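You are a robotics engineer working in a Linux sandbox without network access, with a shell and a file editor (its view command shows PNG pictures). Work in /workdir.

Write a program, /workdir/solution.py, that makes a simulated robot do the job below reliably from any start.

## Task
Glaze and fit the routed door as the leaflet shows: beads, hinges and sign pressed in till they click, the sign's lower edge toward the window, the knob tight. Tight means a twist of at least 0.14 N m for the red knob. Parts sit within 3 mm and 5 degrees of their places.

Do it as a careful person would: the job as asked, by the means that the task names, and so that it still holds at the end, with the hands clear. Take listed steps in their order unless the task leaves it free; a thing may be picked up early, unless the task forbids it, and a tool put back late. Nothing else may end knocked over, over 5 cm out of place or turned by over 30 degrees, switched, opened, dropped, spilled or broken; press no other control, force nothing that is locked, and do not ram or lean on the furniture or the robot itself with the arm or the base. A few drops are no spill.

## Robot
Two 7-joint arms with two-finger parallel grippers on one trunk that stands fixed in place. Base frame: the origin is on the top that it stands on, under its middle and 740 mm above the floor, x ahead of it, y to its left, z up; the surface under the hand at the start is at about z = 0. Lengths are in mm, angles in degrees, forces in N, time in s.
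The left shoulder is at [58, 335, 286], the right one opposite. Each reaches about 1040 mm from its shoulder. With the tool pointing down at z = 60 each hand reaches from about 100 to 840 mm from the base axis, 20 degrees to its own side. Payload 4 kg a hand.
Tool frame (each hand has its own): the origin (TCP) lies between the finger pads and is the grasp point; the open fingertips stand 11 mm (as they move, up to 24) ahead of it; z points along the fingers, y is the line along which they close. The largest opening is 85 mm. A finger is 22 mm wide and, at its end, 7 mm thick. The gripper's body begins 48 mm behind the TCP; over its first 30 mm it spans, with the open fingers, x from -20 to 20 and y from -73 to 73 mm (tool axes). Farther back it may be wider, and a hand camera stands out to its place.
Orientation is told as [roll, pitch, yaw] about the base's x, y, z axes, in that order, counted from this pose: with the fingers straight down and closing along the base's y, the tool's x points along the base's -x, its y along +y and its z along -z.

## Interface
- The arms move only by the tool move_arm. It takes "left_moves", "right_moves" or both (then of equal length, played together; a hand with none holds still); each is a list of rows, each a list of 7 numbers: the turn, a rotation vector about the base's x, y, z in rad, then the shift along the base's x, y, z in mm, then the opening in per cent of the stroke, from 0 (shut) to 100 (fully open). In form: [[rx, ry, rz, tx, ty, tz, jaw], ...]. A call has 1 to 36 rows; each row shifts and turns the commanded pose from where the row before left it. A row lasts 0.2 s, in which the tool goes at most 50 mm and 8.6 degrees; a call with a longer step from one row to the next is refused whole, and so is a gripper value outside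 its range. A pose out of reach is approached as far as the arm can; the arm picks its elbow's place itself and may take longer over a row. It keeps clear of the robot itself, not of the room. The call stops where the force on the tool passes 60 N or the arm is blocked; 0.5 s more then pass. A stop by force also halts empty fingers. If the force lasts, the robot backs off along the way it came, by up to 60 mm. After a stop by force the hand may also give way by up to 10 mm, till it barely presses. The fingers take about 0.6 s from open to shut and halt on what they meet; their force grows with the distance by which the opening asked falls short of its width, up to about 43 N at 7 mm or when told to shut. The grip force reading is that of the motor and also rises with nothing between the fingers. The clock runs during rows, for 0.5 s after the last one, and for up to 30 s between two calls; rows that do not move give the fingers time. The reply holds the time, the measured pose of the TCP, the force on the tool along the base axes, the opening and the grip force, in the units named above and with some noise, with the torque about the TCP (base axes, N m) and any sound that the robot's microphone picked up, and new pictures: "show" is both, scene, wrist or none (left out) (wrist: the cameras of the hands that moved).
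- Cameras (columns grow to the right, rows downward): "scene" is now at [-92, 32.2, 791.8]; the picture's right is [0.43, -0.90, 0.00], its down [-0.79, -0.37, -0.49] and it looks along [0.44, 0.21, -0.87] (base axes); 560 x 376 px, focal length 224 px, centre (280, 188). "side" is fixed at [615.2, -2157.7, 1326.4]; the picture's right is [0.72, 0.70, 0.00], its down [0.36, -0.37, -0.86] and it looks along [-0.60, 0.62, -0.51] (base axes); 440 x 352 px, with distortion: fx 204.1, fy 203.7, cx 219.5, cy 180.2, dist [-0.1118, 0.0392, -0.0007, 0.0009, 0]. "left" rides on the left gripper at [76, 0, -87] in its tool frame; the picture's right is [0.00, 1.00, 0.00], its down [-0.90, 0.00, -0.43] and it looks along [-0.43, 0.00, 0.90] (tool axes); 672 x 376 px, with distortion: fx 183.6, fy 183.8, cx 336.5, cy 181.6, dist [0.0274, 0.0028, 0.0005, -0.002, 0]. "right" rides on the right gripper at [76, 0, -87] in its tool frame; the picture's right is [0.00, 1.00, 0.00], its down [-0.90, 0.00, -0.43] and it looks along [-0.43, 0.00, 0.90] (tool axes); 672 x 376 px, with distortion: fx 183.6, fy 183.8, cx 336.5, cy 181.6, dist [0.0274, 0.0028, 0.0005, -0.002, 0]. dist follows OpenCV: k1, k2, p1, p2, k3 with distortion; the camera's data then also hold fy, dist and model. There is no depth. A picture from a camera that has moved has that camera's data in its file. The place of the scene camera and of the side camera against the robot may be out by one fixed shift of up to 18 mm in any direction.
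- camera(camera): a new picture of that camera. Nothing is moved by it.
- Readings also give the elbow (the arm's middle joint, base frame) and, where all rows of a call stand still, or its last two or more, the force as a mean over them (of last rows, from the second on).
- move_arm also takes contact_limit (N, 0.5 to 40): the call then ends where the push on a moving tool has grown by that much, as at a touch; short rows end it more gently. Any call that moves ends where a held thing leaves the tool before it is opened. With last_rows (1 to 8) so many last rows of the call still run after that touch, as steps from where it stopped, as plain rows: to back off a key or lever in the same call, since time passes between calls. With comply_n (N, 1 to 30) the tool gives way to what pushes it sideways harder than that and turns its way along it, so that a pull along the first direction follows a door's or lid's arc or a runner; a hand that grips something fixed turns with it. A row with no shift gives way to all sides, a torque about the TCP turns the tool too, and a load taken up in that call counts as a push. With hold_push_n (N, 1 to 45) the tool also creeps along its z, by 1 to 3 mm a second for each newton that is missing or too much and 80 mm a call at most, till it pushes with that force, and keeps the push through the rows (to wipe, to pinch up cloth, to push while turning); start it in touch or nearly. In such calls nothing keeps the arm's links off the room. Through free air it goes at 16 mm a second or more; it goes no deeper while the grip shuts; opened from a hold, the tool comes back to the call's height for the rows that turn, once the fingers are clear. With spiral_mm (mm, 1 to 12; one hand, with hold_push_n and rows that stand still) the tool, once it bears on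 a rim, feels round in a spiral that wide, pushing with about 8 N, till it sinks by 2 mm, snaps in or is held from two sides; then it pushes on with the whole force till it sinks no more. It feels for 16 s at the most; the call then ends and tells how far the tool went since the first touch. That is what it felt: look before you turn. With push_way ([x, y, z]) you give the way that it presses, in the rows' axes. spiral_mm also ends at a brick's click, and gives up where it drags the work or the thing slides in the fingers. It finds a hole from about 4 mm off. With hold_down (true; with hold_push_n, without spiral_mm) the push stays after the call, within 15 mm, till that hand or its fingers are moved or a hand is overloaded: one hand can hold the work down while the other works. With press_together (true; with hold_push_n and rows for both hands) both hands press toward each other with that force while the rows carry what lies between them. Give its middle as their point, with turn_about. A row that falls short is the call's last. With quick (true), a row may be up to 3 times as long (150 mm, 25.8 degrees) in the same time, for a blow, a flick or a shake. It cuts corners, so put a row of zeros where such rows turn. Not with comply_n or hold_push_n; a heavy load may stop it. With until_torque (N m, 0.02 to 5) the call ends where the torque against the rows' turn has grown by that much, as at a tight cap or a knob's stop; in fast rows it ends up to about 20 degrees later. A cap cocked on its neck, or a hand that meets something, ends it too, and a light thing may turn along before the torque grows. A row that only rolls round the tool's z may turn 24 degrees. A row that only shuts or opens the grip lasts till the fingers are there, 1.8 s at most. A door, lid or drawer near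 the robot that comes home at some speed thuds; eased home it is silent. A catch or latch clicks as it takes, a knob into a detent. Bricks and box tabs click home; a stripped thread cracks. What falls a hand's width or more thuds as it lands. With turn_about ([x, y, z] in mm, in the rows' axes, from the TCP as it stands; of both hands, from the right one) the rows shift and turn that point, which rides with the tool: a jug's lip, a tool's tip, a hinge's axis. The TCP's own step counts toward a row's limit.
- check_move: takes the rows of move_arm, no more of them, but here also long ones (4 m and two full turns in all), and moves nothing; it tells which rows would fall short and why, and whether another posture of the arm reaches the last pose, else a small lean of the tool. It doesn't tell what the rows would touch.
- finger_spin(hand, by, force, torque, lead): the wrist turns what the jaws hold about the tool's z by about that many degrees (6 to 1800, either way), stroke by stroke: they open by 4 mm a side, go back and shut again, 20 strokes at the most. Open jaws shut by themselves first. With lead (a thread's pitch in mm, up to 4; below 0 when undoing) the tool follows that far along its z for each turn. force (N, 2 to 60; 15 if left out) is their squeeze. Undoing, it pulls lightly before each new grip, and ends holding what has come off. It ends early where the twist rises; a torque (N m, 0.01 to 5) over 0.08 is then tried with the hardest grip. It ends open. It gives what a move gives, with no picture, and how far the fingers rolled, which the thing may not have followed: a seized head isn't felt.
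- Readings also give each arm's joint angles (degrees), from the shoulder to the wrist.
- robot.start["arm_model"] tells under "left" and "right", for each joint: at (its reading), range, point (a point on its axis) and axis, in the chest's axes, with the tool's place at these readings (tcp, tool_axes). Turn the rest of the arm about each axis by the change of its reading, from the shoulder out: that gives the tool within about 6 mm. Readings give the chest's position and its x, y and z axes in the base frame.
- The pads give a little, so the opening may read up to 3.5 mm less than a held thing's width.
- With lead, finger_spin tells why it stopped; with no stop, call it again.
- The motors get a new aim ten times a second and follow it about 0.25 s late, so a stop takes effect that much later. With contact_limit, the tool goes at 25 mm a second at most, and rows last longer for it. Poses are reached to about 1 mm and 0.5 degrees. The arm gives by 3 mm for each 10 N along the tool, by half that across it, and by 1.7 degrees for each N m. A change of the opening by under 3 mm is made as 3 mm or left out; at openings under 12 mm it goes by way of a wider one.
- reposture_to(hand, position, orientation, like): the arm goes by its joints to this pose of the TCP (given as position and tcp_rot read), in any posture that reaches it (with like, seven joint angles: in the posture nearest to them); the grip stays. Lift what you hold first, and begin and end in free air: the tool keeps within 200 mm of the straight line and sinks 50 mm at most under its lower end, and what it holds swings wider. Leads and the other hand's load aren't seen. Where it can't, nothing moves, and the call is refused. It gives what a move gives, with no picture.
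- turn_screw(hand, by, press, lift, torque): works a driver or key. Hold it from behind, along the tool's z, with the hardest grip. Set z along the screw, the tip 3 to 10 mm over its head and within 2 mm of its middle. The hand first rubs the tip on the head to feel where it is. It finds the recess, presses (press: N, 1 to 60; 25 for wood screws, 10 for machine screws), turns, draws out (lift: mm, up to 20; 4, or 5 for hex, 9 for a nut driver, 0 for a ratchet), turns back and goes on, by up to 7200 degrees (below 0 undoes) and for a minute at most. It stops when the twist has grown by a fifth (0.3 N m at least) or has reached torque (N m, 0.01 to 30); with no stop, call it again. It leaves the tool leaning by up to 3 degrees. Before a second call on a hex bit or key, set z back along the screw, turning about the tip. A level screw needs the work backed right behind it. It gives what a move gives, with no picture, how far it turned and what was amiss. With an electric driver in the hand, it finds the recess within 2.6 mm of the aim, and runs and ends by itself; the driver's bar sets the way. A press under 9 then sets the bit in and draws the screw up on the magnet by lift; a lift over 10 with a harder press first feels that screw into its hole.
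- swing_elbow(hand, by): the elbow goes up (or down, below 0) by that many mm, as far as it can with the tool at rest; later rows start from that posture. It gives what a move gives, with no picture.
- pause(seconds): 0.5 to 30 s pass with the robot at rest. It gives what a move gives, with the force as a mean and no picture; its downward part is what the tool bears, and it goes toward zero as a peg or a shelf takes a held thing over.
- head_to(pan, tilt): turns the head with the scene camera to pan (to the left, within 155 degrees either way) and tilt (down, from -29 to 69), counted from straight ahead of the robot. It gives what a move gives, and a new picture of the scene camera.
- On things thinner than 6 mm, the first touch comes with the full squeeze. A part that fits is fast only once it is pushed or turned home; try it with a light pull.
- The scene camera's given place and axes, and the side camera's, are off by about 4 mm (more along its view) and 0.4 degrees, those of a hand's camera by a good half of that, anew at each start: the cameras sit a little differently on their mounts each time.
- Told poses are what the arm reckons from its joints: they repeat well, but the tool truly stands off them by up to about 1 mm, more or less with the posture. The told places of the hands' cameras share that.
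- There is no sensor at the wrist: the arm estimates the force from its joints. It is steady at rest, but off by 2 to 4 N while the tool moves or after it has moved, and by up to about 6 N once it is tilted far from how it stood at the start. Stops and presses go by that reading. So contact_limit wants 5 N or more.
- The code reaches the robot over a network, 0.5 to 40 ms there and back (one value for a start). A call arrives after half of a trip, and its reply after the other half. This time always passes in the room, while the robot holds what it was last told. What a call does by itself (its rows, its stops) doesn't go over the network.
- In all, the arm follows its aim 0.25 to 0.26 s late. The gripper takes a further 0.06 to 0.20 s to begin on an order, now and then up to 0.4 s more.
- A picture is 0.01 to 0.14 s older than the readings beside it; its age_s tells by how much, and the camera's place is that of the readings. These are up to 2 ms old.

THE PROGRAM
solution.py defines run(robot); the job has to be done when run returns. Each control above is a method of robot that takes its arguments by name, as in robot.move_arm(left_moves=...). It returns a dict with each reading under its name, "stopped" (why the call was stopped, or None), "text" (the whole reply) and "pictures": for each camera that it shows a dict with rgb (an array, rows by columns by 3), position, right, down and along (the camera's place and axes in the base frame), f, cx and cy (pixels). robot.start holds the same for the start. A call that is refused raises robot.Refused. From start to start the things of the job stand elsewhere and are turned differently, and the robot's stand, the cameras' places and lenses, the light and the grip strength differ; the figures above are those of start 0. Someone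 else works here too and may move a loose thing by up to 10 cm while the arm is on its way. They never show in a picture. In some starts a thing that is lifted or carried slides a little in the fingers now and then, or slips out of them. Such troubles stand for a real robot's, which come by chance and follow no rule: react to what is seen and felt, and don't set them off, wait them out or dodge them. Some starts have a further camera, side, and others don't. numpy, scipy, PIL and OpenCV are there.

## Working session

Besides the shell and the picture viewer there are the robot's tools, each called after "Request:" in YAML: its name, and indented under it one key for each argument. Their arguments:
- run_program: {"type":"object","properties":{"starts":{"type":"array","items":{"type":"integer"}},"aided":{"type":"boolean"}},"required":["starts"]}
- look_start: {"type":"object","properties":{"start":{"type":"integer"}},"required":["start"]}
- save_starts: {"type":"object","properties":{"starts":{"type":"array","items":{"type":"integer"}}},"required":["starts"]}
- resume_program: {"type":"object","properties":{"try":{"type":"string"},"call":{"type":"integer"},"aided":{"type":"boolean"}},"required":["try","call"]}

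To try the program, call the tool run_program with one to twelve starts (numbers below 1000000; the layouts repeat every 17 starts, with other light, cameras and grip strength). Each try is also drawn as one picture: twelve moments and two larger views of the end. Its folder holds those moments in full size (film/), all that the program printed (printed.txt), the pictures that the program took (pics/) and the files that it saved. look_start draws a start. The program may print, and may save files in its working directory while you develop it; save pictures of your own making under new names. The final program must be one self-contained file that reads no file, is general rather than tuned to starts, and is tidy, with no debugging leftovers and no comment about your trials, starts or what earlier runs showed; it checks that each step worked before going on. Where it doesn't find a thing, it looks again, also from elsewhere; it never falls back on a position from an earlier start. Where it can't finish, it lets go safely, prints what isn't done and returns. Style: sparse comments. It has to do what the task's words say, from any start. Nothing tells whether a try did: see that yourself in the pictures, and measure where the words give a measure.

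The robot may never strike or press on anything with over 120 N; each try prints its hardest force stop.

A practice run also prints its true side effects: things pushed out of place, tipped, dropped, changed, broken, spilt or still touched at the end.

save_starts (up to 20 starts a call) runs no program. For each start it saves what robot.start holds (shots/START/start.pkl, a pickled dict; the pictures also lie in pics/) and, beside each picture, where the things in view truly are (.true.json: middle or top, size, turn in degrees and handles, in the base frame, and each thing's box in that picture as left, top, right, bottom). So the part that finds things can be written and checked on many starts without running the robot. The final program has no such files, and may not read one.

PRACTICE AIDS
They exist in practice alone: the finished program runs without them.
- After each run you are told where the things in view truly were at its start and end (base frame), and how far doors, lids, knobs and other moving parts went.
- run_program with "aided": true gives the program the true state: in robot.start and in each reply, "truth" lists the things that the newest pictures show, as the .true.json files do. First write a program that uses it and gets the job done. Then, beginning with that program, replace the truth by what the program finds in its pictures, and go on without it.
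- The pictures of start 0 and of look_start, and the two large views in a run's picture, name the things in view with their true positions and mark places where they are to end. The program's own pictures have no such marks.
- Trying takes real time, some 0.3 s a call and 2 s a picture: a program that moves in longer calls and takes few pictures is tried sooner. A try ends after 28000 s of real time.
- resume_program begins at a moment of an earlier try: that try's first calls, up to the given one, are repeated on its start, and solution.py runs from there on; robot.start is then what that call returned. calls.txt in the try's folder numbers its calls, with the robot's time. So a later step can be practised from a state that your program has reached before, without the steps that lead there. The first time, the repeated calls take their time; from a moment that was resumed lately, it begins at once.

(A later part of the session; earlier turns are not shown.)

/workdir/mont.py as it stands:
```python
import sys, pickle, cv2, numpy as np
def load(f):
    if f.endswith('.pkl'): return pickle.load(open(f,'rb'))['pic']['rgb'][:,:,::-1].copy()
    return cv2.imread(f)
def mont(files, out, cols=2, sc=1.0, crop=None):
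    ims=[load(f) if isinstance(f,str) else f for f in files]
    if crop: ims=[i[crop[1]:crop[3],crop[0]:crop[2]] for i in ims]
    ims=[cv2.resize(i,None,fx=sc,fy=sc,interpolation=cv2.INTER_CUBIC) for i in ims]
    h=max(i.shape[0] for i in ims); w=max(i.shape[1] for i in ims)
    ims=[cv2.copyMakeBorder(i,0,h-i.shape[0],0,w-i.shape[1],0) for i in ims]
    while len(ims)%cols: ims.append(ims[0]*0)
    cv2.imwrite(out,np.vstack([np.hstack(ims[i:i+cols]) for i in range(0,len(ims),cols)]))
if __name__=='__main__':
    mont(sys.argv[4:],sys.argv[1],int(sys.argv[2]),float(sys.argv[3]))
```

Request:
run_program:
  starts: [190,191,192,193,194,195,196,197,198,199,200,201]

```text
start 190: the program ran to its end; ended at 886 s after 473 calls; force stops 0; side effects: none; picture: runs/059_start190/film.png
truly, at the start (base frame, mm): window pane middle [173.0, 585.0, 16.0], turned -66.0 degrees; long glazing bead middle [364.0, 99.0, 9.0], turned -6.0 degrees; long glazing bead middle [356.0, 1.0, 9.0], turned 10.0 degrees; short glazing bead middle [279.0, -77.0, 6.0], turned 121.0 degrees; short glazing bead middle [488.0, 8.0, 6.0], turned -2.0 degrees; first aid sign middle [208.0, 92.0, 6.0], turned -172.0 degrees; knock-in hinge middle [280.0, 751.0, 13.0], turned -143.0 degrees; knock-in hinge middle [565.0, 658.0, 13.0], turned 20.0 degrees; red knob middle [193.0, -42.0, 16.0], turned 118.0 degrees; end board middle [360.0, -166.0, 46.0], turned -90.0 degrees; pane rest middle [294.0, 575.0, 7.0], turned 22.0 degrees; leaflet middle [604.0, 321.0, 133.0], turned -90.0 degrees; hinge block middle [390.0, 700.0, 8.0], turned -90.0 degrees; end board middle [360.0, -210.0, 46.0], turned -90.0 degrees; routed door frame middle [350.0, 310.0, 21.0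], turned -90.0 degrees; grooved shelf middle [360.0, -254.0, 42.0], turned -90.0 degrees
truly, at the end (base frame, mm): window pane middle [351.0, 309.0, 21.0], turned -90.0 degrees; long glazing bead middle [403.0, 309.0, 25.0], turned 90.0 degrees; long glazing bead middle [298.0, 310.0, 25.0], turned 90.0 degrees; short glazing bead middle [350.0, 220.0, 25.0], turned -90.0 degrees; short glazing bead middle [351.0, 399.0, 25.0], turned -90.0 degrees; first aid sign middle [351.0, 432.0, 27.0], turned -90.0 degrees; knock-in hinge middle [437.0, 394.0, 31.0], turned -90.0 degrees; knock-in hinge middle [437.0, 224.0, 31.0], turned -90.0 degrees; red knob middle [270.0, 310.0, 40.0], turned 117.0 degrees; guard rail middle [200.0, -675.0, 6.0], turned 0.0 degrees; guard rail middle [245.0, -580.0, 6.0], turned 0.0 degrees; pane rest middle [294.0, 575.0, 7.0], turned 22.0 degrees; hinge block middle [390.0, 700.0, 8.0], turned -90.0 degrees; guard rail middle [200.0, -485.0, 6.0], turned 0.0 degrees; door rest middle [360.0, -845.0, 9.0], turned 0.0 degrees; plain side middle [360.0, -386.0, 41.0], turned 180.0 degrees

start 191: the program ran to its end; ended at 1086 s after 594 calls; force stops 0; side effects: none; picture: runs/059_start191/film.png
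truly, at the start (base frame, mm): window pane middle [284.0, 412.0, 22.0], turned -11.0 degrees; long glazing bead middle [304.0, -60.0, 9.0], turned -1.0 degrees; long glazing bead middle [307.0, -111.0, 9.0], turned -1.0 degrees; short glazing bead middle [139.0, -201.0, 6.0], turned -17.0 degrees; short glazing bead middle [310.0, -220.0, 6.0], turned -129.0 degrees; first aid sign middle [131.0, 246.0, 6.0], turned 179.0 degrees; knock-in hinge middle [554.0, 431.0, 13.0], turned -104.0 degrees; knock-in hinge middle [537.0, 572.0, 13.0], turned 66.0 degrees; leaflet middle [564.0, 61.0, 133.0], turned -87.0 degrees; routed door frame middle [300.0, 160.0, 21.0], turned -90.0 degrees; pane rest middle [284.0, 412.0, 7.0], turned -11.0 degrees; hinge block middle [340.0, 550.0, 8.0], turned -90.0 degrees
truly, at the end (base frame, mm): window pane middle [301.0, 160.0, 21.0], turned -90.0 degrees; long glazing bead middle [352.0, 159.0, 25.0], turned 90.0 degrees; long glazing bead middle [248.0, 160.0, 25.0], turned 90.0 degrees; short glazing bead middle [300.0, 249.0, 25.0], turned -90.0 degrees; short glazing bead middle [299.0, 71.0, 25.0], turned 90.0 degrees; first aid sign middle [301.0, 283.0, 27.0], turned -90.0 degrees; knock-in hinge middle [387.0, 244.0, 31.0], turned -90.0 degrees; knock-in hinge middle [386.0, 74.0, 31.0], turned -90.0 degrees; plain side middle [310.0, -536.0, 41.0], turned 180.0 degrees; hinge side middle [310.0, -485.0, 47.0], turned 180.0 degrees; guard rail middle [150.0, -635.0, 6.0], turned 0.0 degrees; guard rail middle [195.0, -730.0, 6.0], turned 0.0 degrees; grooved shelf middle [310.0, -448.0, 42.0], turned -90.0 degrees; grooved shelf middle [310.0, -404.0, 42.0], turned -90.0 degrees; guard rail middle [150.0, -825.0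, 6.0], turned 0.0 degrees; board stand middle [310.0, -426.0, 15.0], turned -90.0 degrees

start 192: the program ran to its end; ended at 981 s after 533 calls; force stops 0; side effects: none; picture: runs/059_start192/film.png
truly, at the start (base frame, mm): window pane middle [250.0, 552.0, 21.0], turned -172.0 degrees; long glazing bead middle [178.0, 350.0, 6.0], turned -97.0 degrees; long glazing bead middle [124.0, 86.0, 6.0], turned -79.0 degrees; short glazing bead middle [308.0, 14.0, 6.0], turned -6.0 degrees; short glazing bead middle [419.0, -56.0, 6.0], turned 83.0 degrees; first aid sign middle [423.0, 73.0, 6.0], turned 112.0 degrees; knock-in hinge middle [214.0, 736.0, 13.0], turned 154.0 degrees; knock-in hinge middle [487.0, 592.0, 13.0], turned 88.0 degrees; red knob middle [230.0, -18.0, 16.0], turned 158.0 degrees; end board middle [360.0, -166.0, 46.0], turned -90.0 degrees; pane rest middle [316.0, 576.0, 7.0], turned 6.0 degrees; end board middle [360.0, -210.0, 46.0], turned -90.0 degrees; routed door frame middle [350.0, 310.0, 21.0], turned -90.0 degrees; hinge block middle [390.0, 700.0, 8.0], turned -90.0 degrees; leaflet middle [613.0, 290.0, 133.0], turned -86.0 degrees; grooved shelf middle [360.0, -254.0, 42.0], turned -90.0 degrees
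truly, at the end (base frame, mm): window pane middle [351.0, 310.0, 21.0], turned 89.0 degrees; long glazing bead middle [402.0, 309.0, 25.0], turned -90.0 degrees; long glazing bead middle [298.0, 310.0, 25.0], turned 90.0 degrees; short glazing bead middle [351.0, 399.0, 25.0], turned -90.0 degrees; short glazing bead middle [350.0, 221.0, 25.0], turned -90.0 degrees; first aid sign middle [351.0, 433.0, 27.0], turned -90.0 degrees; knock-in hinge middle [436.0, 224.0, 31.0], turned -90.0 degrees; red knob middle [270.0, 310.0, 40.0], turned 57.0 degrees; guard rail middle [200.0, -675.0, 6.0], turned 0.0 degrees; guard rail middle [245.0, -580.0, 6.0], turned 0.0 degrees; pane rest middle [316.0, 576.0, 7.0], turned 6.0 degrees; hinge block middle [390.0, 700.0, 8.0], turned -90.0 degrees; guard rail middle [200.0, -485.0, 6.0], turned 0.0 degrees; door rest middle [360.0, -845.0, 9.0], turned 0.0 degrees; plain side middle [360.0, -386.0, 41.0], turned 180.0 degrees; hinge side middle [360.0, -335.0, 47.0], turned 180.0 degrees

start 193: the program ran to its end; ended at 959 s after 499 calls; force stops 0; side effects: none; picture: runs/059_start193/film.png
truly, at the start (base frame, mm): window pane middle [193.0, 440.0, 18.0], turned 177.0 degrees; long glazing bead middle [371.0, 20.0, 9.0], turned -1.0 degrees; long glazing bead middle [360.0, -34.0, 9.0], turned -8.0 degrees; short glazing bead middle [377.0, -126.0, 6.0], turned -158.0 degrees; short glazing bead middle [599.0, -99.0, 6.0], turned -102.0 degrees; first aid sign middle [191.0, 0.0, 6.0], turned -46.0 degrees; knock-in hinge middle [423.0, 427.0, 13.0], turned 177.0 degrees; knock-in hinge middle [502.0, 472.0, 13.0], turned 127.0 degrees; red knob middle [281.0, -163.0, 16.0],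 turned -101.0 degrees; leaflet middle [613.0, 161.0, 133.0], turned -93.0 degrees; pane rest middle [284.0, 473.0, 7.0], turned 5.0 degrees; end board middle [360.0, -266.0, 46.0], turned -90.0 degrees; hinge block middle [390.0, 600.0, 8.0], turned -90.0 degrees; routed door frame middle [350.0, 210.0, 21.0], turned -90.0 degrees; end board middle [360.0, -310.0, 46.0], turned -90.0 degrees; grooved shelf middle [360.0, -354.0, 42.0], turned -90.0 degrees
truly, at the end (base frame, mm): window pane middle [350.0, 209.0, 21.0], turned 90.0 degrees; long glazing bead middle [402.0, 209.0, 25.0], turned 90.0 degrees; long glazing bead middle [298.0, 210.0, 25.0], turned 90.0 degrees; short glazing bead middle [350.0, 120.0, 25.0], turned 90.0 degrees; short glazing bead middle [351.0, 299.0, 25.0], turned -90.0 degrees; first aid sign middle [351.0, 332.0, 27.0], turned -90.0 degrees; knock-in hinge middle [437.0, 294.0, 31.0], turned -90.0 degrees; knock-in hinge middle [436.0, 124.0, 31.0], turned -90.0 degrees; red knob middle [270.0, 210.0, 40.0], turned 118.0 degrees; guard rail middle [245.0, -680.0, 6.0], turned 0.0 degrees; guard rail middle [200.0, -585.0, 6.0], turned 0.0 degrees; plain side middle [360.0, -486.0, 41.0], turned 180.0 degrees; guard rail middle [200.0, -775.0, 6.0], turned 0.0 degrees; hinge block middle [390.0, 600.0, 8.0], turned -90.0 degrees; pane rest middle [285.0, 473.0, 7.0], turned 5.0 degrees; hinge side middle [360.0, -435.0, 47.0], turned 180.0 degrees

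start 194: the program ran to its end; ended at 1102 s after 592 calls; force stops 0; side effects: none; picture: runs/059_start194/film.png
truly, at the start (base frame, mm): window pane middle [231.0, 429.0, 17.0], turned 4.0 degrees; long glazing bead middle [236.0, -53.0, 6.0], turned -9.0 degrees; long glazing bead middle [463.0, -97.0, 6.0], turned 177.0 degrees; short glazing bead middle [477.0, -247.0, 6.0], turned 114.0 degrees; short glazing bead middle [168.0, -233.0, 6.0], turned -126.0 degrees; first aid sign middle [322.0, -188.0, 6.0], turned -32.0 degrees; knock-in hinge middle [571.0, 506.0, 13.0], turned 111.0 degrees; red knob middle [95.0, -155.0, 16.0], turned 129.0 degrees; leaflet middle [537.0, 195.0, 133.0], turned -90.0 degrees; pane rest middle [352.0, 426.0, 7.0], turned 7.0 degrees; routed door frame middle [300.0, 160.0, 21.0], turned -90.0 degrees; end board middle [310.0, -316.0, 46.0], turned -90.0 degrees; end board middle [310.0, -360.0, 46.0], turned -90.0 degrees; hinge block middle [254.0, 564.0, 8.0], turned -90.0 degrees; grooved shelf middle [310.0, -404.0, 42.0], turned -90.0 degrees
truly, at the end (base frame, mm): window pane middle [301.0, 159.0, 21.0], turned -90.0 degrees; long glazing bead middle [352.0, 159.0, 25.0], turned 90.0 degrees; long glazing bead middle [248.0, 159.0, 25.0], turned -90.0 degrees; short glazing bead middle [300.0, 70.0, 25.0], turned -90.0 degrees; short glazing bead middle [300.0, 248.0, 25.0], turned -90.0 degrees; first aid sign middle [301.0, 282.0, 27.0], turned -90.0 degrees; knock-in hinge middle [387.0, 244.0, 31.0], turned -90.0 degrees; knock-in hinge middle [386.0, 74.0, 31.0], turned -90.0 degrees; red knob middle [220.0, 159.0, 40.0], turned 148.0 degrees; hinge block middle [255.0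, 564.0, 8.0], turned -90.0 degrees; plain side middle [310.0, -536.0, 41.0], turned 180.0 degrees; pane rest middle [352.0, 426.0, 7.0], turned 7.0 degrees; hinge side middle [310.0, -485.0, 47.0], turned 180.0 degrees; guard rail middle [150.0, -635.0, 6.0], turned 0.0 degrees; guard rail middle [195.0, -730.0, 6.0], turned 0.0 degrees; grooved shelf middle [310.0, -448.0, 42.0], turned -90.0 degrees

start 195: the program ran to its end; ended at 1168 s after 669 calls; force stops 0; side effects: none; picture: runs/059_start195/film.png
truly, at the start (base frame, mm): window pane middle [273.0, 454.0, 22.0], turned -171.0 degrees; long glazing bead middle [345.0, 13.0, 9.0], turned -2.0 degrees; long glazing bead middle [386.0, -46.0, 9.0], turned 9.0 degrees; short glazing bead middle [501.0, -187.0, 6.0], turned 52.0 degrees; short glazing bead middle [375.0, -108.0, 6.0], turned 75.0 degrees; first aid sign middle [137.0, -15.0, 6.0], turned -140.0 degrees; knock-in hinge middle [471.0, 410.0, 13.0], turned 157.0 degrees; knock-in hinge middle [275.0, 595.0, 13.0], turned 63.0 degrees; red knob middle [378.0, -167.0, 16.0], turned -145.0 degrees; end board middle [360.0, -266.0, 46.0], turned -90.0 degrees; pane rest middle [295.0, 477.0, 7.0], turned 13.0 degrees; hinge block middle [390.0, 600.0, 8.0], turned -90.0 degrees; leaflet middle [615.0, 154.0, 133.0], turned -93.0 degrees; routed door frame middle [350.0, 210.0, 21.0], turned -90.0 degrees; end board middle [360.0, -310.0, 46.0], turned -90.0 degrees; grooved shelf middle [360.0, -354.0, 42.0], turned -90.0 degrees
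truly, at the end (base frame, mm): window pane middle [350.0, 209.0, 21.0], turned 90.0 degrees; long glazing bead middle [402.0, 209.0, 25.0], turned 90.0 degrees; long glazing bead middle [298.0, 209.0, 25.0], turned 90.0 degrees; short glazing bead middle [350.0, 120.0, 25.0], turned -90.0 degrees; short glazing bead middle [350.0, 299.0, 25.0], turned 90.0 degrees; first aid sign middle [350.0, 332.0, 27.0], turned -90.0 degrees; knock-in hinge middle [436.0, 294.0, 31.0], turned -90.0 degrees; knock-in hinge middle [436.0, 125.0, 31.0], turned -90.0 degrees; red knob middle [270.0, 209.0, 40.0], turned 126.0 degrees; guard rail middle [245.0, -680.0, 6.0], turned 0.0 degrees; guard rail middle [200.0, -585.0, 6.0], turned 0.0 degrees; plain side middle [360.0, -486.0, 41.0], turned 180.0 degrees; guard rail middle [200.0, -775.0, 6.0], turned 0.0 degrees; hinge block middle [390.0, 600.0, 8.0], turned -90.0 degrees; pane rest middle [295.0, 477.0, 7.0], turned 13.0 degrees; hinge side middle [360.0, -435.0, 47.0], turned 180.0 degrees

start 196: the program ran to its end; ended at 925 s after 500 calls; force stops 0; side effects: none; picture: runs/059_start196/film.png
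truly, at the start (base frame, mm): window pane middle [277.0, 408.0, 22.0], turned -170.0 degrees; long glazing bead middle [307.0, -44.0, 9.0], turned -5.0 degrees; long glazing bead middle [330.0, -100.0, 9.0], turned 0.0 degrees; short glazing bead middle [341.0, -182.0, 6.0], turned -137.0 degrees; short glazing bead middle [160.0, -125.0, 6.0], turned 68.0 degrees; first aid sign middle [67.0, -108.0, 6.0], turned -11.0 degrees; knock-in hinge middle [154.0, 597.0, 13.0], turned -130.0 degrees; knock-in hinge middle [456.0, 569.0, 13.0], turned -164.0 degrees; red knob middle [423.0, -145.0, 16.0], turned 139.0 degrees; leaflet middle [555.0, 111.0, 133.0], turned -87.0 degrees; routed door frame middle [300.0, 160.0, 21.0], turned -90.0 degrees; hinge block middle [340.0, 550.0, 8.0], turned -90.0 degrees; pane rest middle [301.0, 433.0, 7.0], turned 21.0 degrees; end board middle [310.0, -316.0, 46.0], turned -90.0 degrees
truly, at the end (base frame, mm): window pane middle [300.0, 159.0, 21.0], turned 90.0 degrees; long glazing bead middle [352.0, 159.0, 25.0], turned -90.0 degrees; long glazing bead middle [248.0, 160.0, 25.0], turned 90.0 degrees; short glazing bead middle [301.0, 249.0, 25.0], turned -90.0 degrees; short glazing bead middle [299.0, 70.0, 25.0], turned 90.0 degrees; first aid sign middle [301.0, 283.0, 27.0], turned -90.0 degrees; knock-in hinge middle [386.0, 74.0, 31.0], turned -90.0 degrees; knock-in hinge middle [387.0, 244.0, 31.0], turned -91.0 degrees; red knob middle [220.0, 160.0, 40.0], turned -32.0 degrees; hinge block middle [340.0, 550.0, 8.0], turned -90.0 degrees; pane rest middle [301.0, 433.0, 7.0], turned 21.0 degrees; plain side middle [310.0, -536.0, 41.0], turned 180.0 degrees; hinge side middle [310.0, -485.0, 47.0],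 turned 180.0 degrees; guard rail middle [150.0, -635.0, 6.0], turned 0.0 degrees; guard rail middle [195.0, -730.0, 6.0], turned 0.0 degrees; grooved shelf middle [310.0, -448.0, 42.0], turned -90.0 degrees

start 197: the program ran to its end; ended at 1012 s after 551 calls; force stops 0; side effects: none; picture: runs/059_start197/film.png
truly, at the start (base frame, mm): window pane middle [343.0, 481.0, 22.0], turned -2.0 degrees; long glazing bead middle [286.0, 29.0, 6.0], turned -176.0 degrees; short glazing bead middle [475.0, -188.0, 6.0], turned 82.0 degrees; short glazing bead middle [421.0, -64.0, 6.0], turned -41.0 degrees; first aid sign middle [275.0, -65.0, 6.0], turned -150.0 degrees; knock-in hinge middle [339.0, 594.0, 13.0], turned 11.0 degrees; knock-in hinge middle [536.0, 638.0, 19.0], turned 94.0 degrees; hinge block middle [455.0, 635.0, 8.0], turned -79.0 degrees; leaflet middle [616.0, 256.0, 133.0], turned -86.0 degrees; routed door frame middle [350.0, 210.0, 21.0], turned -90.0 degrees; pane rest middle [343.0, 481.0, 7.0], turned -2.0 degrees; end board middle [360.0, -266.0, 46.0], turned -90.0 degrees
truly, at the end (base frame, mm): window pane middle [351.0, 209.0, 21.0], turned 90.0 degrees; long glazing bead middle [403.0, 209.0, 25.0], turned 90.0 degrees; long glazing bead middle [298.0, 209.0, 25.0], turned -90.0 degrees; short glazing bead middle [351.0, 298.0, 25.0], turned -90.0 degrees; short glazing bead middle [350.0, 120.0, 25.0], turned 90.0 degrees; first aid sign middle [351.0, 332.0, 27.0], turned -90.0 degrees; knock-in hinge middle [437.0, 294.0, 31.0], turned -90.0 degrees; knock-in hinge middle [437.0, 124.0, 31.0], turned -90.0 degrees; red knob middle [271.0, 209.0, 40.0], turned 58.0 degrees; guard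 rail middle [245.0, -680.0, 6.0], turned 0.0 degrees; guard rail middle [200.0, -585.0, 6.0], turned 0.0 degrees; plain side middle [360.0, -486.0, 41.0], turned 180.0 degrees; guard rail middle [200.0, -775.0, 6.0], turned 0.0 degrees; hinge side middle [360.0, -435.0, 47.0], turned 180.0 degrees; pane rest middle [343.0, 481.0, 7.0], turned -2.0 degrees; hinge block middle [455.0, 635.0, 8.0], turned -79.0 degrees

start 198: the program ran to its end; ended at 936 s after 500 calls; force stops 0; side effects: none; picture: runs/059_start198/film.png
truly, at the start (base frame, mm): window pane middle [257.0, 462.0, 20.0], turned -171.0 degrees; long glazing bead middle [318.0, -6.0, 9.0], turned 11.0 degrees; long glazing bead middle [574.0, -58.0, 6.0], turned 164.0 degrees; short glazing bead middle [419.0, -96.0, 6.0], turned -172.0 degrees; short glazing bead middle [556.0, -241.0, 6.0], turned -108.0 degrees; first aid sign middle [143.0, 148.0, 6.0], turned 88.0 degrees; knock-in hinge middle [278.0, 592.0, 13.0], turned -98.0 degrees; knock-in hinge middle [447.0, 454.0, 13.0], turned 159.0 degrees; red knob middle [256.0, -183.0, 16.0], turned -109.0 degrees; leaflet middle [632.0, 225.0, 133.0], turned -90.0 degrees; pane rest middle [333.0, 490.0, 7.0], turned 1.0 degrees; routed door frame middle [350.0, 210.0, 21.0], turned -90.0 degrees; end board middle [360.0, -266.0, 46.0], turned -90.0 degrees; hinge block middle [390.0, 600.0, 8.0], turned -90.0 degrees; end board middle [360.0, -310.0, 46.0], turned -90.0 degrees; grooved shelf middle [360.0, -354.0, 42.0], turned -90.0 degrees
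truly, at the end (base frame, mm): window pane middle [351.0, 210.0, 21.0], turned 89.0 degrees; long glazing bead middle [402.0, 209.0, 25.0], turned 90.0 degrees; long glazing bead middle [298.0, 210.0, 25.0], turned 90.0 degrees; short glazing bead middle [349.0, 121.0, 25.0], turned 90.0 degrees; short glazing bead middle [351.0, 299.0, 25.0], turned -90.0 degrees; first aid sign middle [351.0, 333.0, 27.0], turned -90.0 degrees; red knob middle [270.0, 210.0, 40.0], turned -93.0 degrees; guard rail middle [245.0, -680.0, 6.0], turned 0.0 degrees; guard rail middle [200.0, -585.0, 6.0], turned 0.0 degrees; plain side middle [360.0, -486.0, 41.0], turned 180.0 degrees; guard rail middle [200.0, -775.0, 6.0], turned 0.0 degrees; hinge block middle [390.0, 600.0, 8.0], turned -90.0 degrees; pane rest middle [333.0, 490.0, 7.0], turned 1.0 degrees; hinge side middle [360.0, -435.0, 47.0], turned 180.0 degrees; grooved shelf middle [360.0, -398.0, 42.0], turned -90.0 degrees; grooved shelf middle [360.0, -354.0, 42.0], turned -90.0 degrees

start 199: the program ran to its end; ended at 1021 s after 553 calls; force stops 0; side effects: none; picture: runs/059_start199/film.png
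truly, at the start (base frame, mm): window pane middle [160.0, 697.0, 20.0], turned -68.0 degrees; long glazing bead middle [215.0, -6.0, 6.0], turned 177.0 degrees; long glazing bead middle [55.0, -140.0, 6.0], turned 87.0 degrees; short glazing bead middle [387.0, -46.0, 9.0], turned -82.0 degrees; short glazing bead middle [355.0, -91.0, 6.0], turned -83.0 degrees; first aid sign middle [389.0, -173.0, 6.0], turned 144.0 degrees; knock-in hinge middle [421.0, 501.0, 13.0], turned 35.0 degrees; knock-in hinge middle [404.0, 577.0, 13.0], turned 129.0 degrees; red knob middle [107.0, -92.0, 16.0], turned -82.0 degrees; leaflet middle [511.0, 213.0, 133.0], turned -90.0 degrees; pane rest middle [255.0, 475.0, 7.0], turned 0.0 degrees; hinge block middle [206.0, 643.0, 8.0], turned -82.0 degrees; routed door frame middle [250.0, 210.0, 21.0], turned -90.0 degrees; end board middle [260.0, -266.0, 46.0], turned -90.0 degrees; end board middle [260.0, -310.0, 46.0], turned -90.0 degrees
truly, at the end (base frame, mm): window pane middle [251.0, 209.0, 21.0], turned -90.0 degrees; long glazing bead middle [303.0, 209.0, 25.0], turned -90.0 degrees; long glazing bead middle [198.0, 210.0, 25.0], turned 90.0 degrees; short glazing bead middle [250.0, 120.0, 25.0], turned -90.0 degrees; short glazing bead middle [251.0, 299.0, 25.0], turned -90.0 degrees; first aid sign middle [251.0, 332.0, 27.0], turned -90.0 degrees; knock-in hinge middle [337.0, 294.0, 31.0], turned -90.0 degrees; knock-in hinge middle [337.0, 124.0, 31.0], turned -90.0 degrees; red knob middle [170.0, 210.0, 40.0], turned -31.0 degrees; hinge block middle [206.0, 643.0, 8.0], turned -82.0 degrees; plain side middle [260.0, -486.0, 41.0], turned 180.0 degrees; guard rail middle [145.0, -680.0, 6.0],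 turned 0.0 degrees; hinge side middle [260.0, -435.0, 47.0], turned 180.0 degrees; guard rail middle [100.0, -585.0, 6.0], turned 0.0 degrees; pane rest middle [255.0, 475.0, 7.0], turned 0.0 degrees; guard rail middle [100.0, -775.0, 6.0], turned 0.0 degrees

start 200: the program ran to its end; ended at 921 s after 494 calls; force stops 0; side effects: none; picture: runs/059_start200/film.png
truly, at the start (base frame, mm): window pane middle [301.0, 582.0, 22.0], turned 0.0 degrees; long glazing bead middle [342.0, 105.0, 9.0], turned 9.0 degrees; long glazing bead middle [454.0, 37.0, 6.0], turned 13.0 degrees; short glazing bead middle [528.0, -31.0, 6.0], turned -88.0 degrees; short glazing bead middle [364.0, -65.0, 6.0], turned 86.0 degrees; first aid sign middle [159.0, 41.0, 6.0], turned -57.0 degrees; knock-in hinge middle [240.0, 685.0, 13.0], turned -120.0 degrees; knock-in hinge middle [567.0, 689.0, 13.0], turned -152.0 degrees; red knob middle [305.0, 15.0, 16.0], turned -166.0 degrees; end board middle [360.0, -166.0, 46.0], turned -90.0 degrees; pane rest middle [301.0, 582.0, 7.0], turned 0.0 degrees; hinge block middle [390.0, 700.0, 8.0], turned -90.0 degrees; end board middle [360.0, -210.0, 46.0], turned -90.0 degrees; routed door frame middle [350.0, 310.0, 21.0], turned -90.0 degrees; leaflet middle [600.0, 362.0, 133.0], turned -82.0 degrees; grooved shelf middle [360.0, -254.0, 42.0], turned -90.0 degrees
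truly, at the end (base frame, mm): window pane middle [351.0, 308.0, 21.0], turned -90.0 degrees; long glazing bead middle [403.0, 309.0, 25.0], turned 90.0 degrees; long glazing bead middle [299.0, 309.0, 25.0], turned 90.0 degrees; short glazing bead middle [351.0, 398.0, 25.0], turned -90.0 degrees; short glazing bead middle [351.0, 220.0, 25.0], turned 90.0 degrees; first aid sign middle [351.0, 432.0, 27.0], turned -90.0 degrees; knock-in hinge middle [437.0, 224.0, 31.0], turned -91.0 degrees; knock-in hinge middle [437.0, 394.0, 31.0], turned -90.0 degrees; red knob middle [271.0, 309.0, 40.0], turned 33.0 degrees; guard rail middle [200.0, -675.0, 6.0], turned 0.0 degrees; guard rail middle [245.0, -580.0, 6.0], turned 0.0 degrees; pane rest middle [301.0, 582.0, 7.0], turned 0.0 degrees; hinge block middle [390.0, 700.0, 8.0], turned -90.0 degrees; guard rail middle [200.0, -485.0, 6.0], turned 0.0 degrees; door rest middle [360.0, -845.0, 9.0], turned 0.0 degrees; plain side middle [360.0, -386.0, 41.0], turned 180.0 degrees

start 201: the program ran to its end; ended at 1273 s after 710 calls; force stops 0; side effects: none; picture: runs/059_start201/film.png
truly, at the start (base frame, mm): window pane middle [512.0, 569.0, 21.0], turned 177.0 degrees; long glazing bead middle [295.0, 131.0, 6.0], turned -177.0 degrees; long glazing bead middle [340.0, 45.0, 6.0], turned -177.0 degrees; short glazing bead middle [397.0, -33.0, 6.0], turned -113.0 degrees; short glazing bead middle [165.0, -82.0, 6.0], turned 114.0 degrees; first aid sign middle [78.0, 114.0, 6.0], turned 135.0 degrees; knock-in hinge middle [181.0, 402.0, 13.0], turned -86.0 degrees; knock-in hinge middle [307.0, 827.0, 13.0], turned 81.0 degrees; red knob middle [238.0, -18.0, 16.0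], turned -86.0 degrees; end board middle [360.0, -166.0, 46.0], turned -90.0 degrees; pane rest middle [447.0, 551.0, 7.0], turned -2.0 degrees; end board middle [360.0, -210.0, 46.0], turned -90.0 degrees; routed door frame middle [350.0, 310.0, 21.0], turned -90.0 degrees; grooved shelf middle [360.0, -254.0, 42.0], turned -90.0 degrees; leaflet middle [603.0, 225.0, 133.0], turned -87.0 degrees; hinge block middle [390.0, 700.0, 8.0], turned -90.0 degrees
truly, at the end (base frame, mm): window pane middle [352.0, 309.0, 21.0], turned 90.0 degrees; long glazing bead middle [403.0, 310.0, 25.0], turned 90.0 degrees; long glazing bead middle [298.0, 310.0, 25.0], turned 90.0 degrees; short glazing bead middle [351.0, 399.0, 25.0], turned -90.0 degrees; short glazing bead middle [350.0, 221.0, 25.0], turned -90.0 degrees; first aid sign middle [351.0, 433.0, 27.0], turned -90.0 degrees; knock-in hinge middle [437.0, 395.0, 31.0], turned -90.0 degrees; knock-in hinge middle [437.0, 225.0, 31.0], turned -90.0 degrees; red knob middle [271.0, 310.0, 40.0], turned 176.0 degrees; guard rail middle [200.0, -675.0, 6.0], turned 0.0 degrees; guard rail middle [245.0, -580.0, 6.0], turned 0.0 degrees; hinge block middle [390.0, 700.0, 8.0], turned -90.0 degrees; guard rail middle [200.0, -485.0, 6.0], turned 0.0 degrees; pane rest middle [447.0, 551.0, 7.0], turned -2.0 degrees; door rest middle [360.0, -845.0, 9.0], turned 0.0 degrees; plain side middle [360.0, -386.0, 41.0], turned 180.0 degrees
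```

```bash
cd /workdir; for s in $(seq 190 201); do echo "$s printed: $(wc -c < runs/059_start$s/printed.txt) spins: $(grep -c finger_spin runs/059_start$s/calls.txt)"; done; ls runs/059_start191 runs/059_start191/film; cat pv.py; tail -5 runs/059_start191/calls.txt
```

```text
190 printed: 0 spins: 19
191 printed: 0 spins: 19
192 printed: 0 spins: 19
193 printed: 0 spins: 19
194 printed: 0 spins: 19
195 printed: 0 spins: 19
196 printed: 0 spins: 19
197 printed: 0 spins: 19
198 printed: 0 spins: 19
199 printed: 0 spins: 19
200 printed: 0 spins: 19
201 printed: 0 spins: 19
runs/059_start191:
calls.txt
film
film.png
pics
printed.txt
solution.py

runs/059_start191/film:
00_0s.png
01_38s.png
02_85s.png
03_126s.png
04_178s.png
05_248s.png
06_383s.png
07_542s.png
08_669s.png
09_782s.png
10_971s.png
11_1086s.png
import sys,glob,re,cv2
from mont import mont
# pv.py RUN_startN from to cols scale [step]
d,a,b,cols,sc=sys.argv[1],int(sys.argv[2]),int(sys.argv[3]),int(sys.argv[4]),float(sys.argv[5])
fs=sorted((int(re.search(r'pics/(\d+)_',f).group(1)),f) for f in glob.glob(f'runs/{d}/pics/*_[lr]*.png'))
ims=[]
for n,f in [x for x in fs if a<=x[0]<=b][::int(sys.argv[6]) if sys.argv[6:] else 1]:
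    im=cv2.imread(f)[20:300,136:536].copy(); cv2.putText(im,f'{n}{f.split("_")[-1][0]}',(3,24),0,.9,(0,255,255),2); ims.append(im)
print(len(ims)); mont(ims,'v/a.png',cols,sc)
590 1077.6 s move_arm
591 1077.6 s check_move
592 1079.9 s move_arm
593 1083.0 s move_arm
594 1085.5 s move_arm
```

View /workdir/runs/059_start198/film.png

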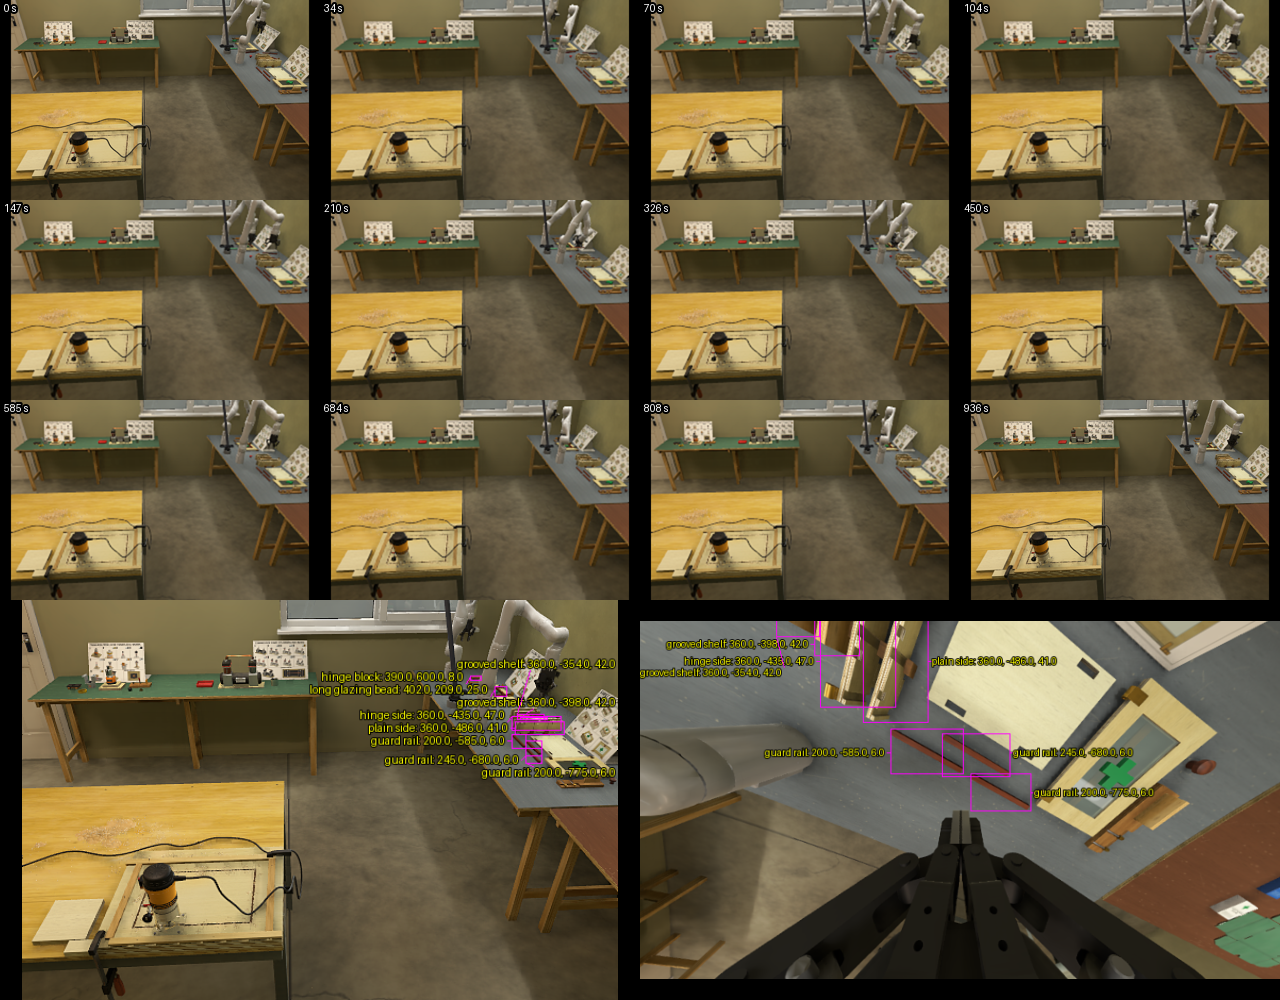

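```bash
cd /workdir && cat > lastpics.py <<'E'
import sys,glob,re,cv2
from mont import mont
ims=[]
for d in sorted(glob.glob(f'runs/{sys.argv[1]}_start*')):
    fs=sorted((int(re.search(r'pics/(\d+)_',f).group(1)),f) for f in glob.glob(f'{d}/pics/*_[lr]*.png'))
    im=cv2.imread(fs[-1][1])[0:300,86:586].copy(); cv2.putText(im,d.split('start')[1],(3,24),0,.9,(0,255,255),2); ims.append(im)
mont(ims,'v/a.png',3,1)
E
python3 lastpics.py 059
```

```text
(no output)
```

View /workdir/v/a.png

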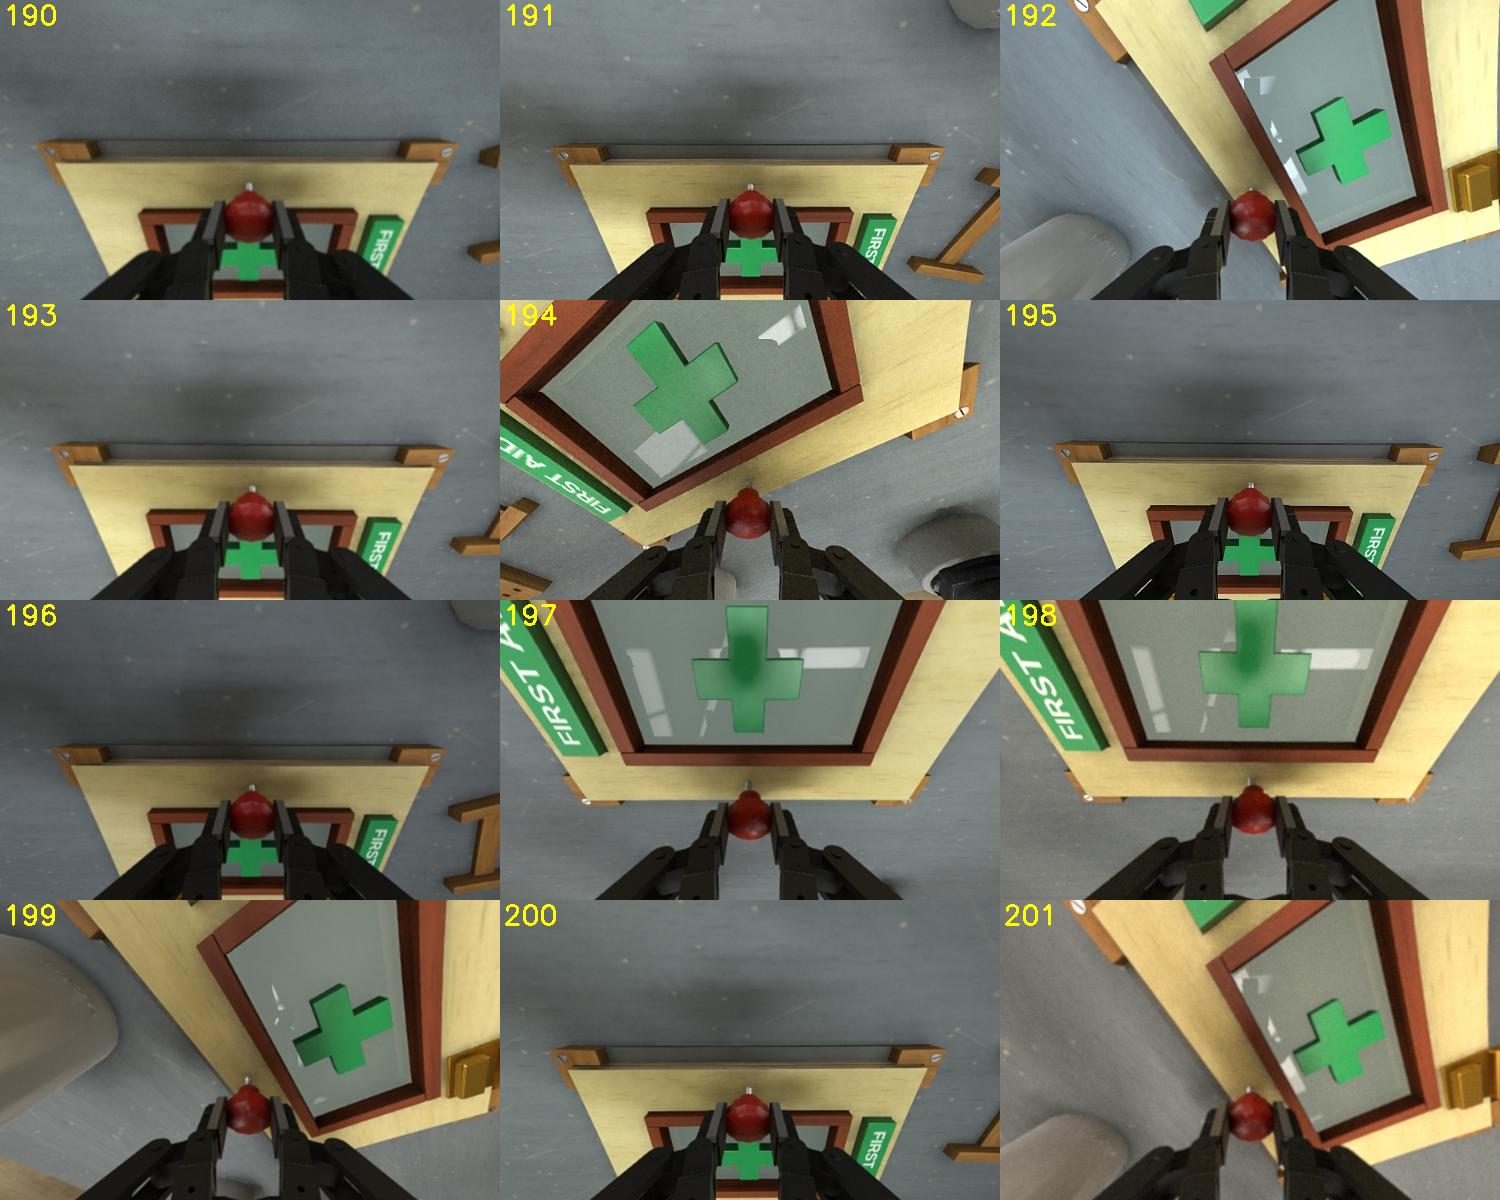

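```bash
cd /workdir && for s in 191 192 198; do tail -1 runs/059_start$s/calls.txt; done; cat > solution.py <<'E'
def run(robot):
    seen = {}
    def note(r):
        for t in r.get('truth') or []:
            if any(w in t['name'] for w in ('knock-in', 'red knob')):
                seen[t['name'], tuple(round(x) for x in t.get('centre', t.get('middle', ())))] = t
    for pan, tilt in ((25, 60), (45, 50), (0, 55)):
        note(robot.head_to(pan=pan, tilt=tilt))
    for side in ('left', 'right'):
        note(robot.camera(camera=side))
    if len(seen) < 3:
        for side, way in (('left', 1), ('right', -1)):
            note(robot.move_arm(**{f'{side}_moves': [[0, 0, 0, 0, 12 * way, 4, 0]] * 10}, contact_limit=10, show='both'))
            note(robot.head_to(pan=25, tilt=60))
    for k, t in seen.items(): print(k, {a: b for a, b in t.items() if a not in ('name', 'box')})
E
```

```text
594 1085.5 s move_arm
533 980.9 s move_arm
500 935.9 s move_arm
```

Request:
resume_program:
  try: "059_start198"
  call: 500
  aided: true

```text
start 198: the program crashed; ended at 936 s after 1 calls; force stops 0; side effects: none; picture: runs/060_start198/film.png
truly, at the start (base frame, mm): window pane middle [257.0, 462.0, 20.0], turned -171.0 degrees; long glazing bead middle [318.0, -6.0, 9.0], turned 11.0 degrees; long glazing bead middle [574.0, -58.0, 6.0], turned 164.0 degrees; short glazing bead middle [419.0, -96.0, 6.0], turned -172.0 degrees; short glazing bead middle [556.0, -241.0, 6.0], turned -108.0 degrees; first aid sign middle [143.0, 148.0, 6.0], turned 88.0 degrees; knock-in hinge middle [278.0, 592.0, 13.0], turned -98.0 degrees; knock-in hinge middle [447.0, 454.0, 13.0], turned 159.0 degrees; red knob middle [256.0, -183.0, 16.0], turned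 -109.0 degrees; leaflet middle [632.0, 225.0, 133.0], turned -90.0 degrees; pane rest middle [333.0, 490.0, 7.0], turned 1.0 degrees; routed door frame middle [350.0, 210.0, 21.0], turned -90.0 degrees; end board middle [360.0, -266.0, 46.0], turned -90.0 degrees; hinge block middle [390.0, 600.0, 8.0], turned -90.0 degrees; end board middle [360.0, -310.0, 46.0], turned -90.0 degrees; grooved shelf middle [360.0, -354.0, 42.0], turned -90.0 degrees
truly, at the end (base frame, mm): window pane middle [351.0, 210.0, 21.0], turned 89.0 degrees; long glazing bead middle [402.0, 209.0, 25.0], turned 90.0 degrees; long glazing bead middle [298.0, 210.0, 25.0], turned 90.0 degrees; short glazing bead middle [349.0, 121.0, 25.0], turned 90.0 degrees; short glazing bead middle [351.0, 299.0, 25.0], turned -90.0 degrees; knock-in hinge middle [437.0, 294.0, 31.0], turned -90.0 degrees; knock-in hinge middle [436.0, 124.0, 31.0], turned -90.0 degrees; guard rail middle [245.0, -680.0, 6.0], turned 0.0 degrees; guard rail middle [200.0, -585.0, 6.0], turned 0.0 degrees; plain side middle [360.0, -486.0, 41.0], turned 180.0 degrees; guard rail middle [200.0, -775.0, 6.0], turned 0.0 degrees; hinge block middle [390.0, 600.0, 8.0], turned -90.0 degrees; pane rest middle [333.0, 490.0, 7.0], turned 1.0 degrees; hinge side middle [360.0, -435.0, 47.0], turned 180.0 degrees; grooved shelf middle [360.0, -398.0, 42.0], turned -90.0 degrees; grooved shelf middle [360.0, -354.0, 42.0], turned -90.0 degrees
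Traceback (most recent call last):
  File "solution.py", line 8, in run
    note(robot.head_to(pan=pan, tilt=tilt))
         ~~~~~~~~~~~~~^^^^^^^^^^^^^^^^^^^^
Refused: no such method
```

Request:
resume_program:
  try: "059_start191"
  call: 594
  aided: true

```text
start 191: the program crashed; ended at 1086 s after 1 calls; force stops 0; side effects: none; picture: runs/061_start191/film.png
truly, at the start (base frame, mm): window pane middle [284.0, 412.0, 22.0], turned -11.0 degrees; long glazing bead middle [304.0, -60.0, 9.0], turned -1.0 degrees; long glazing bead middle [307.0, -111.0, 9.0], turned -1.0 degrees; short glazing bead middle [139.0, -201.0, 6.0], turned -17.0 degrees; short glazing bead middle [310.0, -220.0, 6.0], turned -129.0 degrees; first aid sign middle [131.0, 246.0, 6.0], turned 179.0 degrees; knock-in hinge middle [554.0, 431.0, 13.0], turned -104.0 degrees; knock-in hinge middle [537.0, 572.0, 13.0], turned 66.0 degrees; leaflet middle [564.0, 61.0, 133.0], turned -87.0 degrees; routed door frame middle [300.0, 160.0, 21.0], turned -90.0 degrees; pane rest middle [284.0, 412.0, 7.0], turned -11.0 degrees; hinge block middle [340.0, 550.0, 8.0], turned -90.0 degrees
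truly, at the end (base frame, mm): window pane middle [301.0, 160.0, 21.0], turned -90.0 degrees; long glazing bead middle [352.0, 159.0, 25.0], turned 90.0 degrees; long glazing bead middle [248.0, 160.0, 25.0], turned 90.0 degrees; short glazing bead middle [299.0, 71.0, 25.0], turned 90.0 degrees; knock-in hinge middle [387.0, 244.0, 31.0], turned -90.0 degrees; knock-in hinge middle [386.0, 74.0, 31.0], turned -90.0 degrees; hinge block middle [340.0, 550.0, 8.0], turned -90.0 degrees; pane rest middle [284.0, 412.0, 7.0], turned -11.0 degrees; plain side middle [310.0, -536.0, 41.0], turned 180.0 degrees; hinge side middle [310.0, -485.0, 47.0], turned 180.0 degrees; guard rail middle [150.0, -635.0, 6.0], turned 0.0 degrees; guard rail middle [195.0, -730.0, 6.0], turned 0.0 degrees; grooved shelf middle [310.0, -448.0, 42.0], turned -90.0 degrees; grooved shelf middle [310.0, -404.0, 42.0], turned -90.0 degrees; guard rail middle [150.0, -825.0, 6.0], turned 0.0 degrees; board stand middle [310.0, -426.0, 15.0], turned -90.0 degrees
Traceback (most recent call last):
  File "solution.py", line 8, in run
    note(robot.head_to(pan=pan, tilt=tilt))
         ~~~~~~~~~~~~~^^^^^^^^^^^^^^^^^^^^
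Refused: no such method
```

Request:
resume_program:
  try: "059_start192"
  call: 533
  aided: true

```text
start 192: the program crashed; ended at 981 s after 1 calls; force stops 0; side effects: none; picture: runs/062_start192/film.png
truly, at the start (base frame, mm): window pane middle [250.0, 552.0, 21.0], turned -172.0 degrees; long glazing bead middle [178.0, 350.0, 6.0], turned -97.0 degrees; long glazing bead middle [124.0, 86.0, 6.0], turned -79.0 degrees; short glazing bead middle [308.0, 14.0, 6.0], turned -6.0 degrees; short glazing bead middle [419.0, -56.0, 6.0], turned 83.0 degrees; first aid sign middle [423.0, 73.0, 6.0], turned 112.0 degrees; knock-in hinge middle [214.0, 736.0, 13.0], turned 154.0 degrees; knock-in hinge middle [487.0, 592.0, 13.0], turned 88.0 degrees; red knob middle [230.0, -18.0, 16.0], turned 158.0 degrees; end board middle [360.0, -166.0, 46.0], turned -90.0 degrees; pane rest middle [316.0, 576.0, 7.0], turned 6.0 degrees; end board middle [360.0, -210.0, 46.0], turned -90.0 degrees; routed door frame middle [350.0, 310.0, 21.0], turned -90.0 degrees; hinge block middle [390.0, 700.0, 8.0], turned -90.0 degrees; leaflet middle [613.0, 290.0, 133.0], turned -86.0 degrees; grooved shelf middle [360.0, -254.0, 42.0], turned -90.0 degrees
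truly, at the end (base frame, mm): window pane middle [351.0, 310.0, 21.0], turned 89.0 degrees; long glazing bead middle [402.0, 309.0, 25.0], turned -90.0 degrees; long glazing bead middle [298.0, 310.0, 25.0], turned 90.0 degrees; short glazing bead middle [351.0, 399.0, 25.0], turned -90.0 degrees; short glazing bead middle [350.0, 221.0, 25.0], turned -90.0 degrees; first aid sign middle [351.0, 433.0, 27.0], turned -90.0 degrees; knock-in hinge middle [436.0, 224.0, 31.0], turned -90.0 degrees; knock-in hinge middle [437.0, 394.0, 31.0], turned -90.0 degrees; red knob middle [270.0, 310.0, 40.0], turned 57.0 degrees; guard rail middle [200.0, -675.0, 6.0], turned 0.0 degrees; guard rail middle [245.0, -580.0, 6.0], turned 0.0 degrees; pane rest middle [316.0, 576.0, 7.0], turned 6.0 degrees; hinge block middle [390.0, 700.0, 8.0], turned -90.0 degrees; guard rail middle [200.0, -485.0, 6.0], turned 0.0 degrees; door rest middle [360.0, -845.0, 9.0], turned 0.0 degrees; plain side middle [360.0, -386.0, 41.0], turned 180.0 degrees
Traceback (most recent call last):
  File "solution.py", line 8, in run
    note(robot.head_to(pan=pan, tilt=tilt))
         ~~~~~~~~~~~~~^^^^^^^^^^^^^^^^^^^^
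Refused: no such method
```

```bash
cd /workdir && cp old/final_059.py solution.py && cmp solution.py runs/059_start190/solution.py && echo restored; for d in runs/06*_start*; do echo $d; cut -c1-250 $d/printed.txt; done
```

```text
restored
runs/060_start198
Traceback (most recent call last):
  File "solution.py", line 8, in run
    note(robot.head_to(pan=pan, tilt=tilt))
         ~~~~~~~~~~~~~^^^^^^^^^^^^^^^^^^^^
Refused: no such method
runs/061_start191
Traceback (most recent call last):
  File "solution.py", line 8, in run
    note(robot.head_to(pan=pan, tilt=tilt))
         ~~~~~~~~~~~~~^^^^^^^^^^^^^^^^^^^^
Refused: no such method
runs/062_start192
Traceback (most recent call last):
  File "solution.py", line 8, in run
    note(robot.head_to(pan=pan, tilt=tilt))
         ~~~~~~~~~~~~~^^^^^^^^^^^^^^^^^^^^
Refused: no such method
```

```bash
cd /workdir; cmp solution.py old/final_059.py && echo "final in place"; grep -n "head_to\|robot\.camera" solution.py; grep -o "robot\.[a-z_A-Z]*" solution.py | sort | uniq -c; ls shots | head -30; ls runs | tail -4
```

```text
final in place
      5 robot.Refused
      1 robot.check_move
      1 robot.distance
      1 robot.finger_spin
      1 robot.move_arm
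      1 robot.reposture_to
      1 robot.start
      1 robot.swing_elbow
0
1
10
11
12
13
14
15
16
17
18
19
2
20
2000
2001
2002
2003
2004
2005
2006
2007
2008
2009
2010
2011
2012
2013
2014
2015
059_start201
060_start198
061_start191
062_start192
```

Request:
save_starts:
  starts: [191]

```text
shots/191: start.pkl, pics/000_scene.true.json, pics/000_right.true.json, pics/000_left.true.json, pics/000_side.true.json
```

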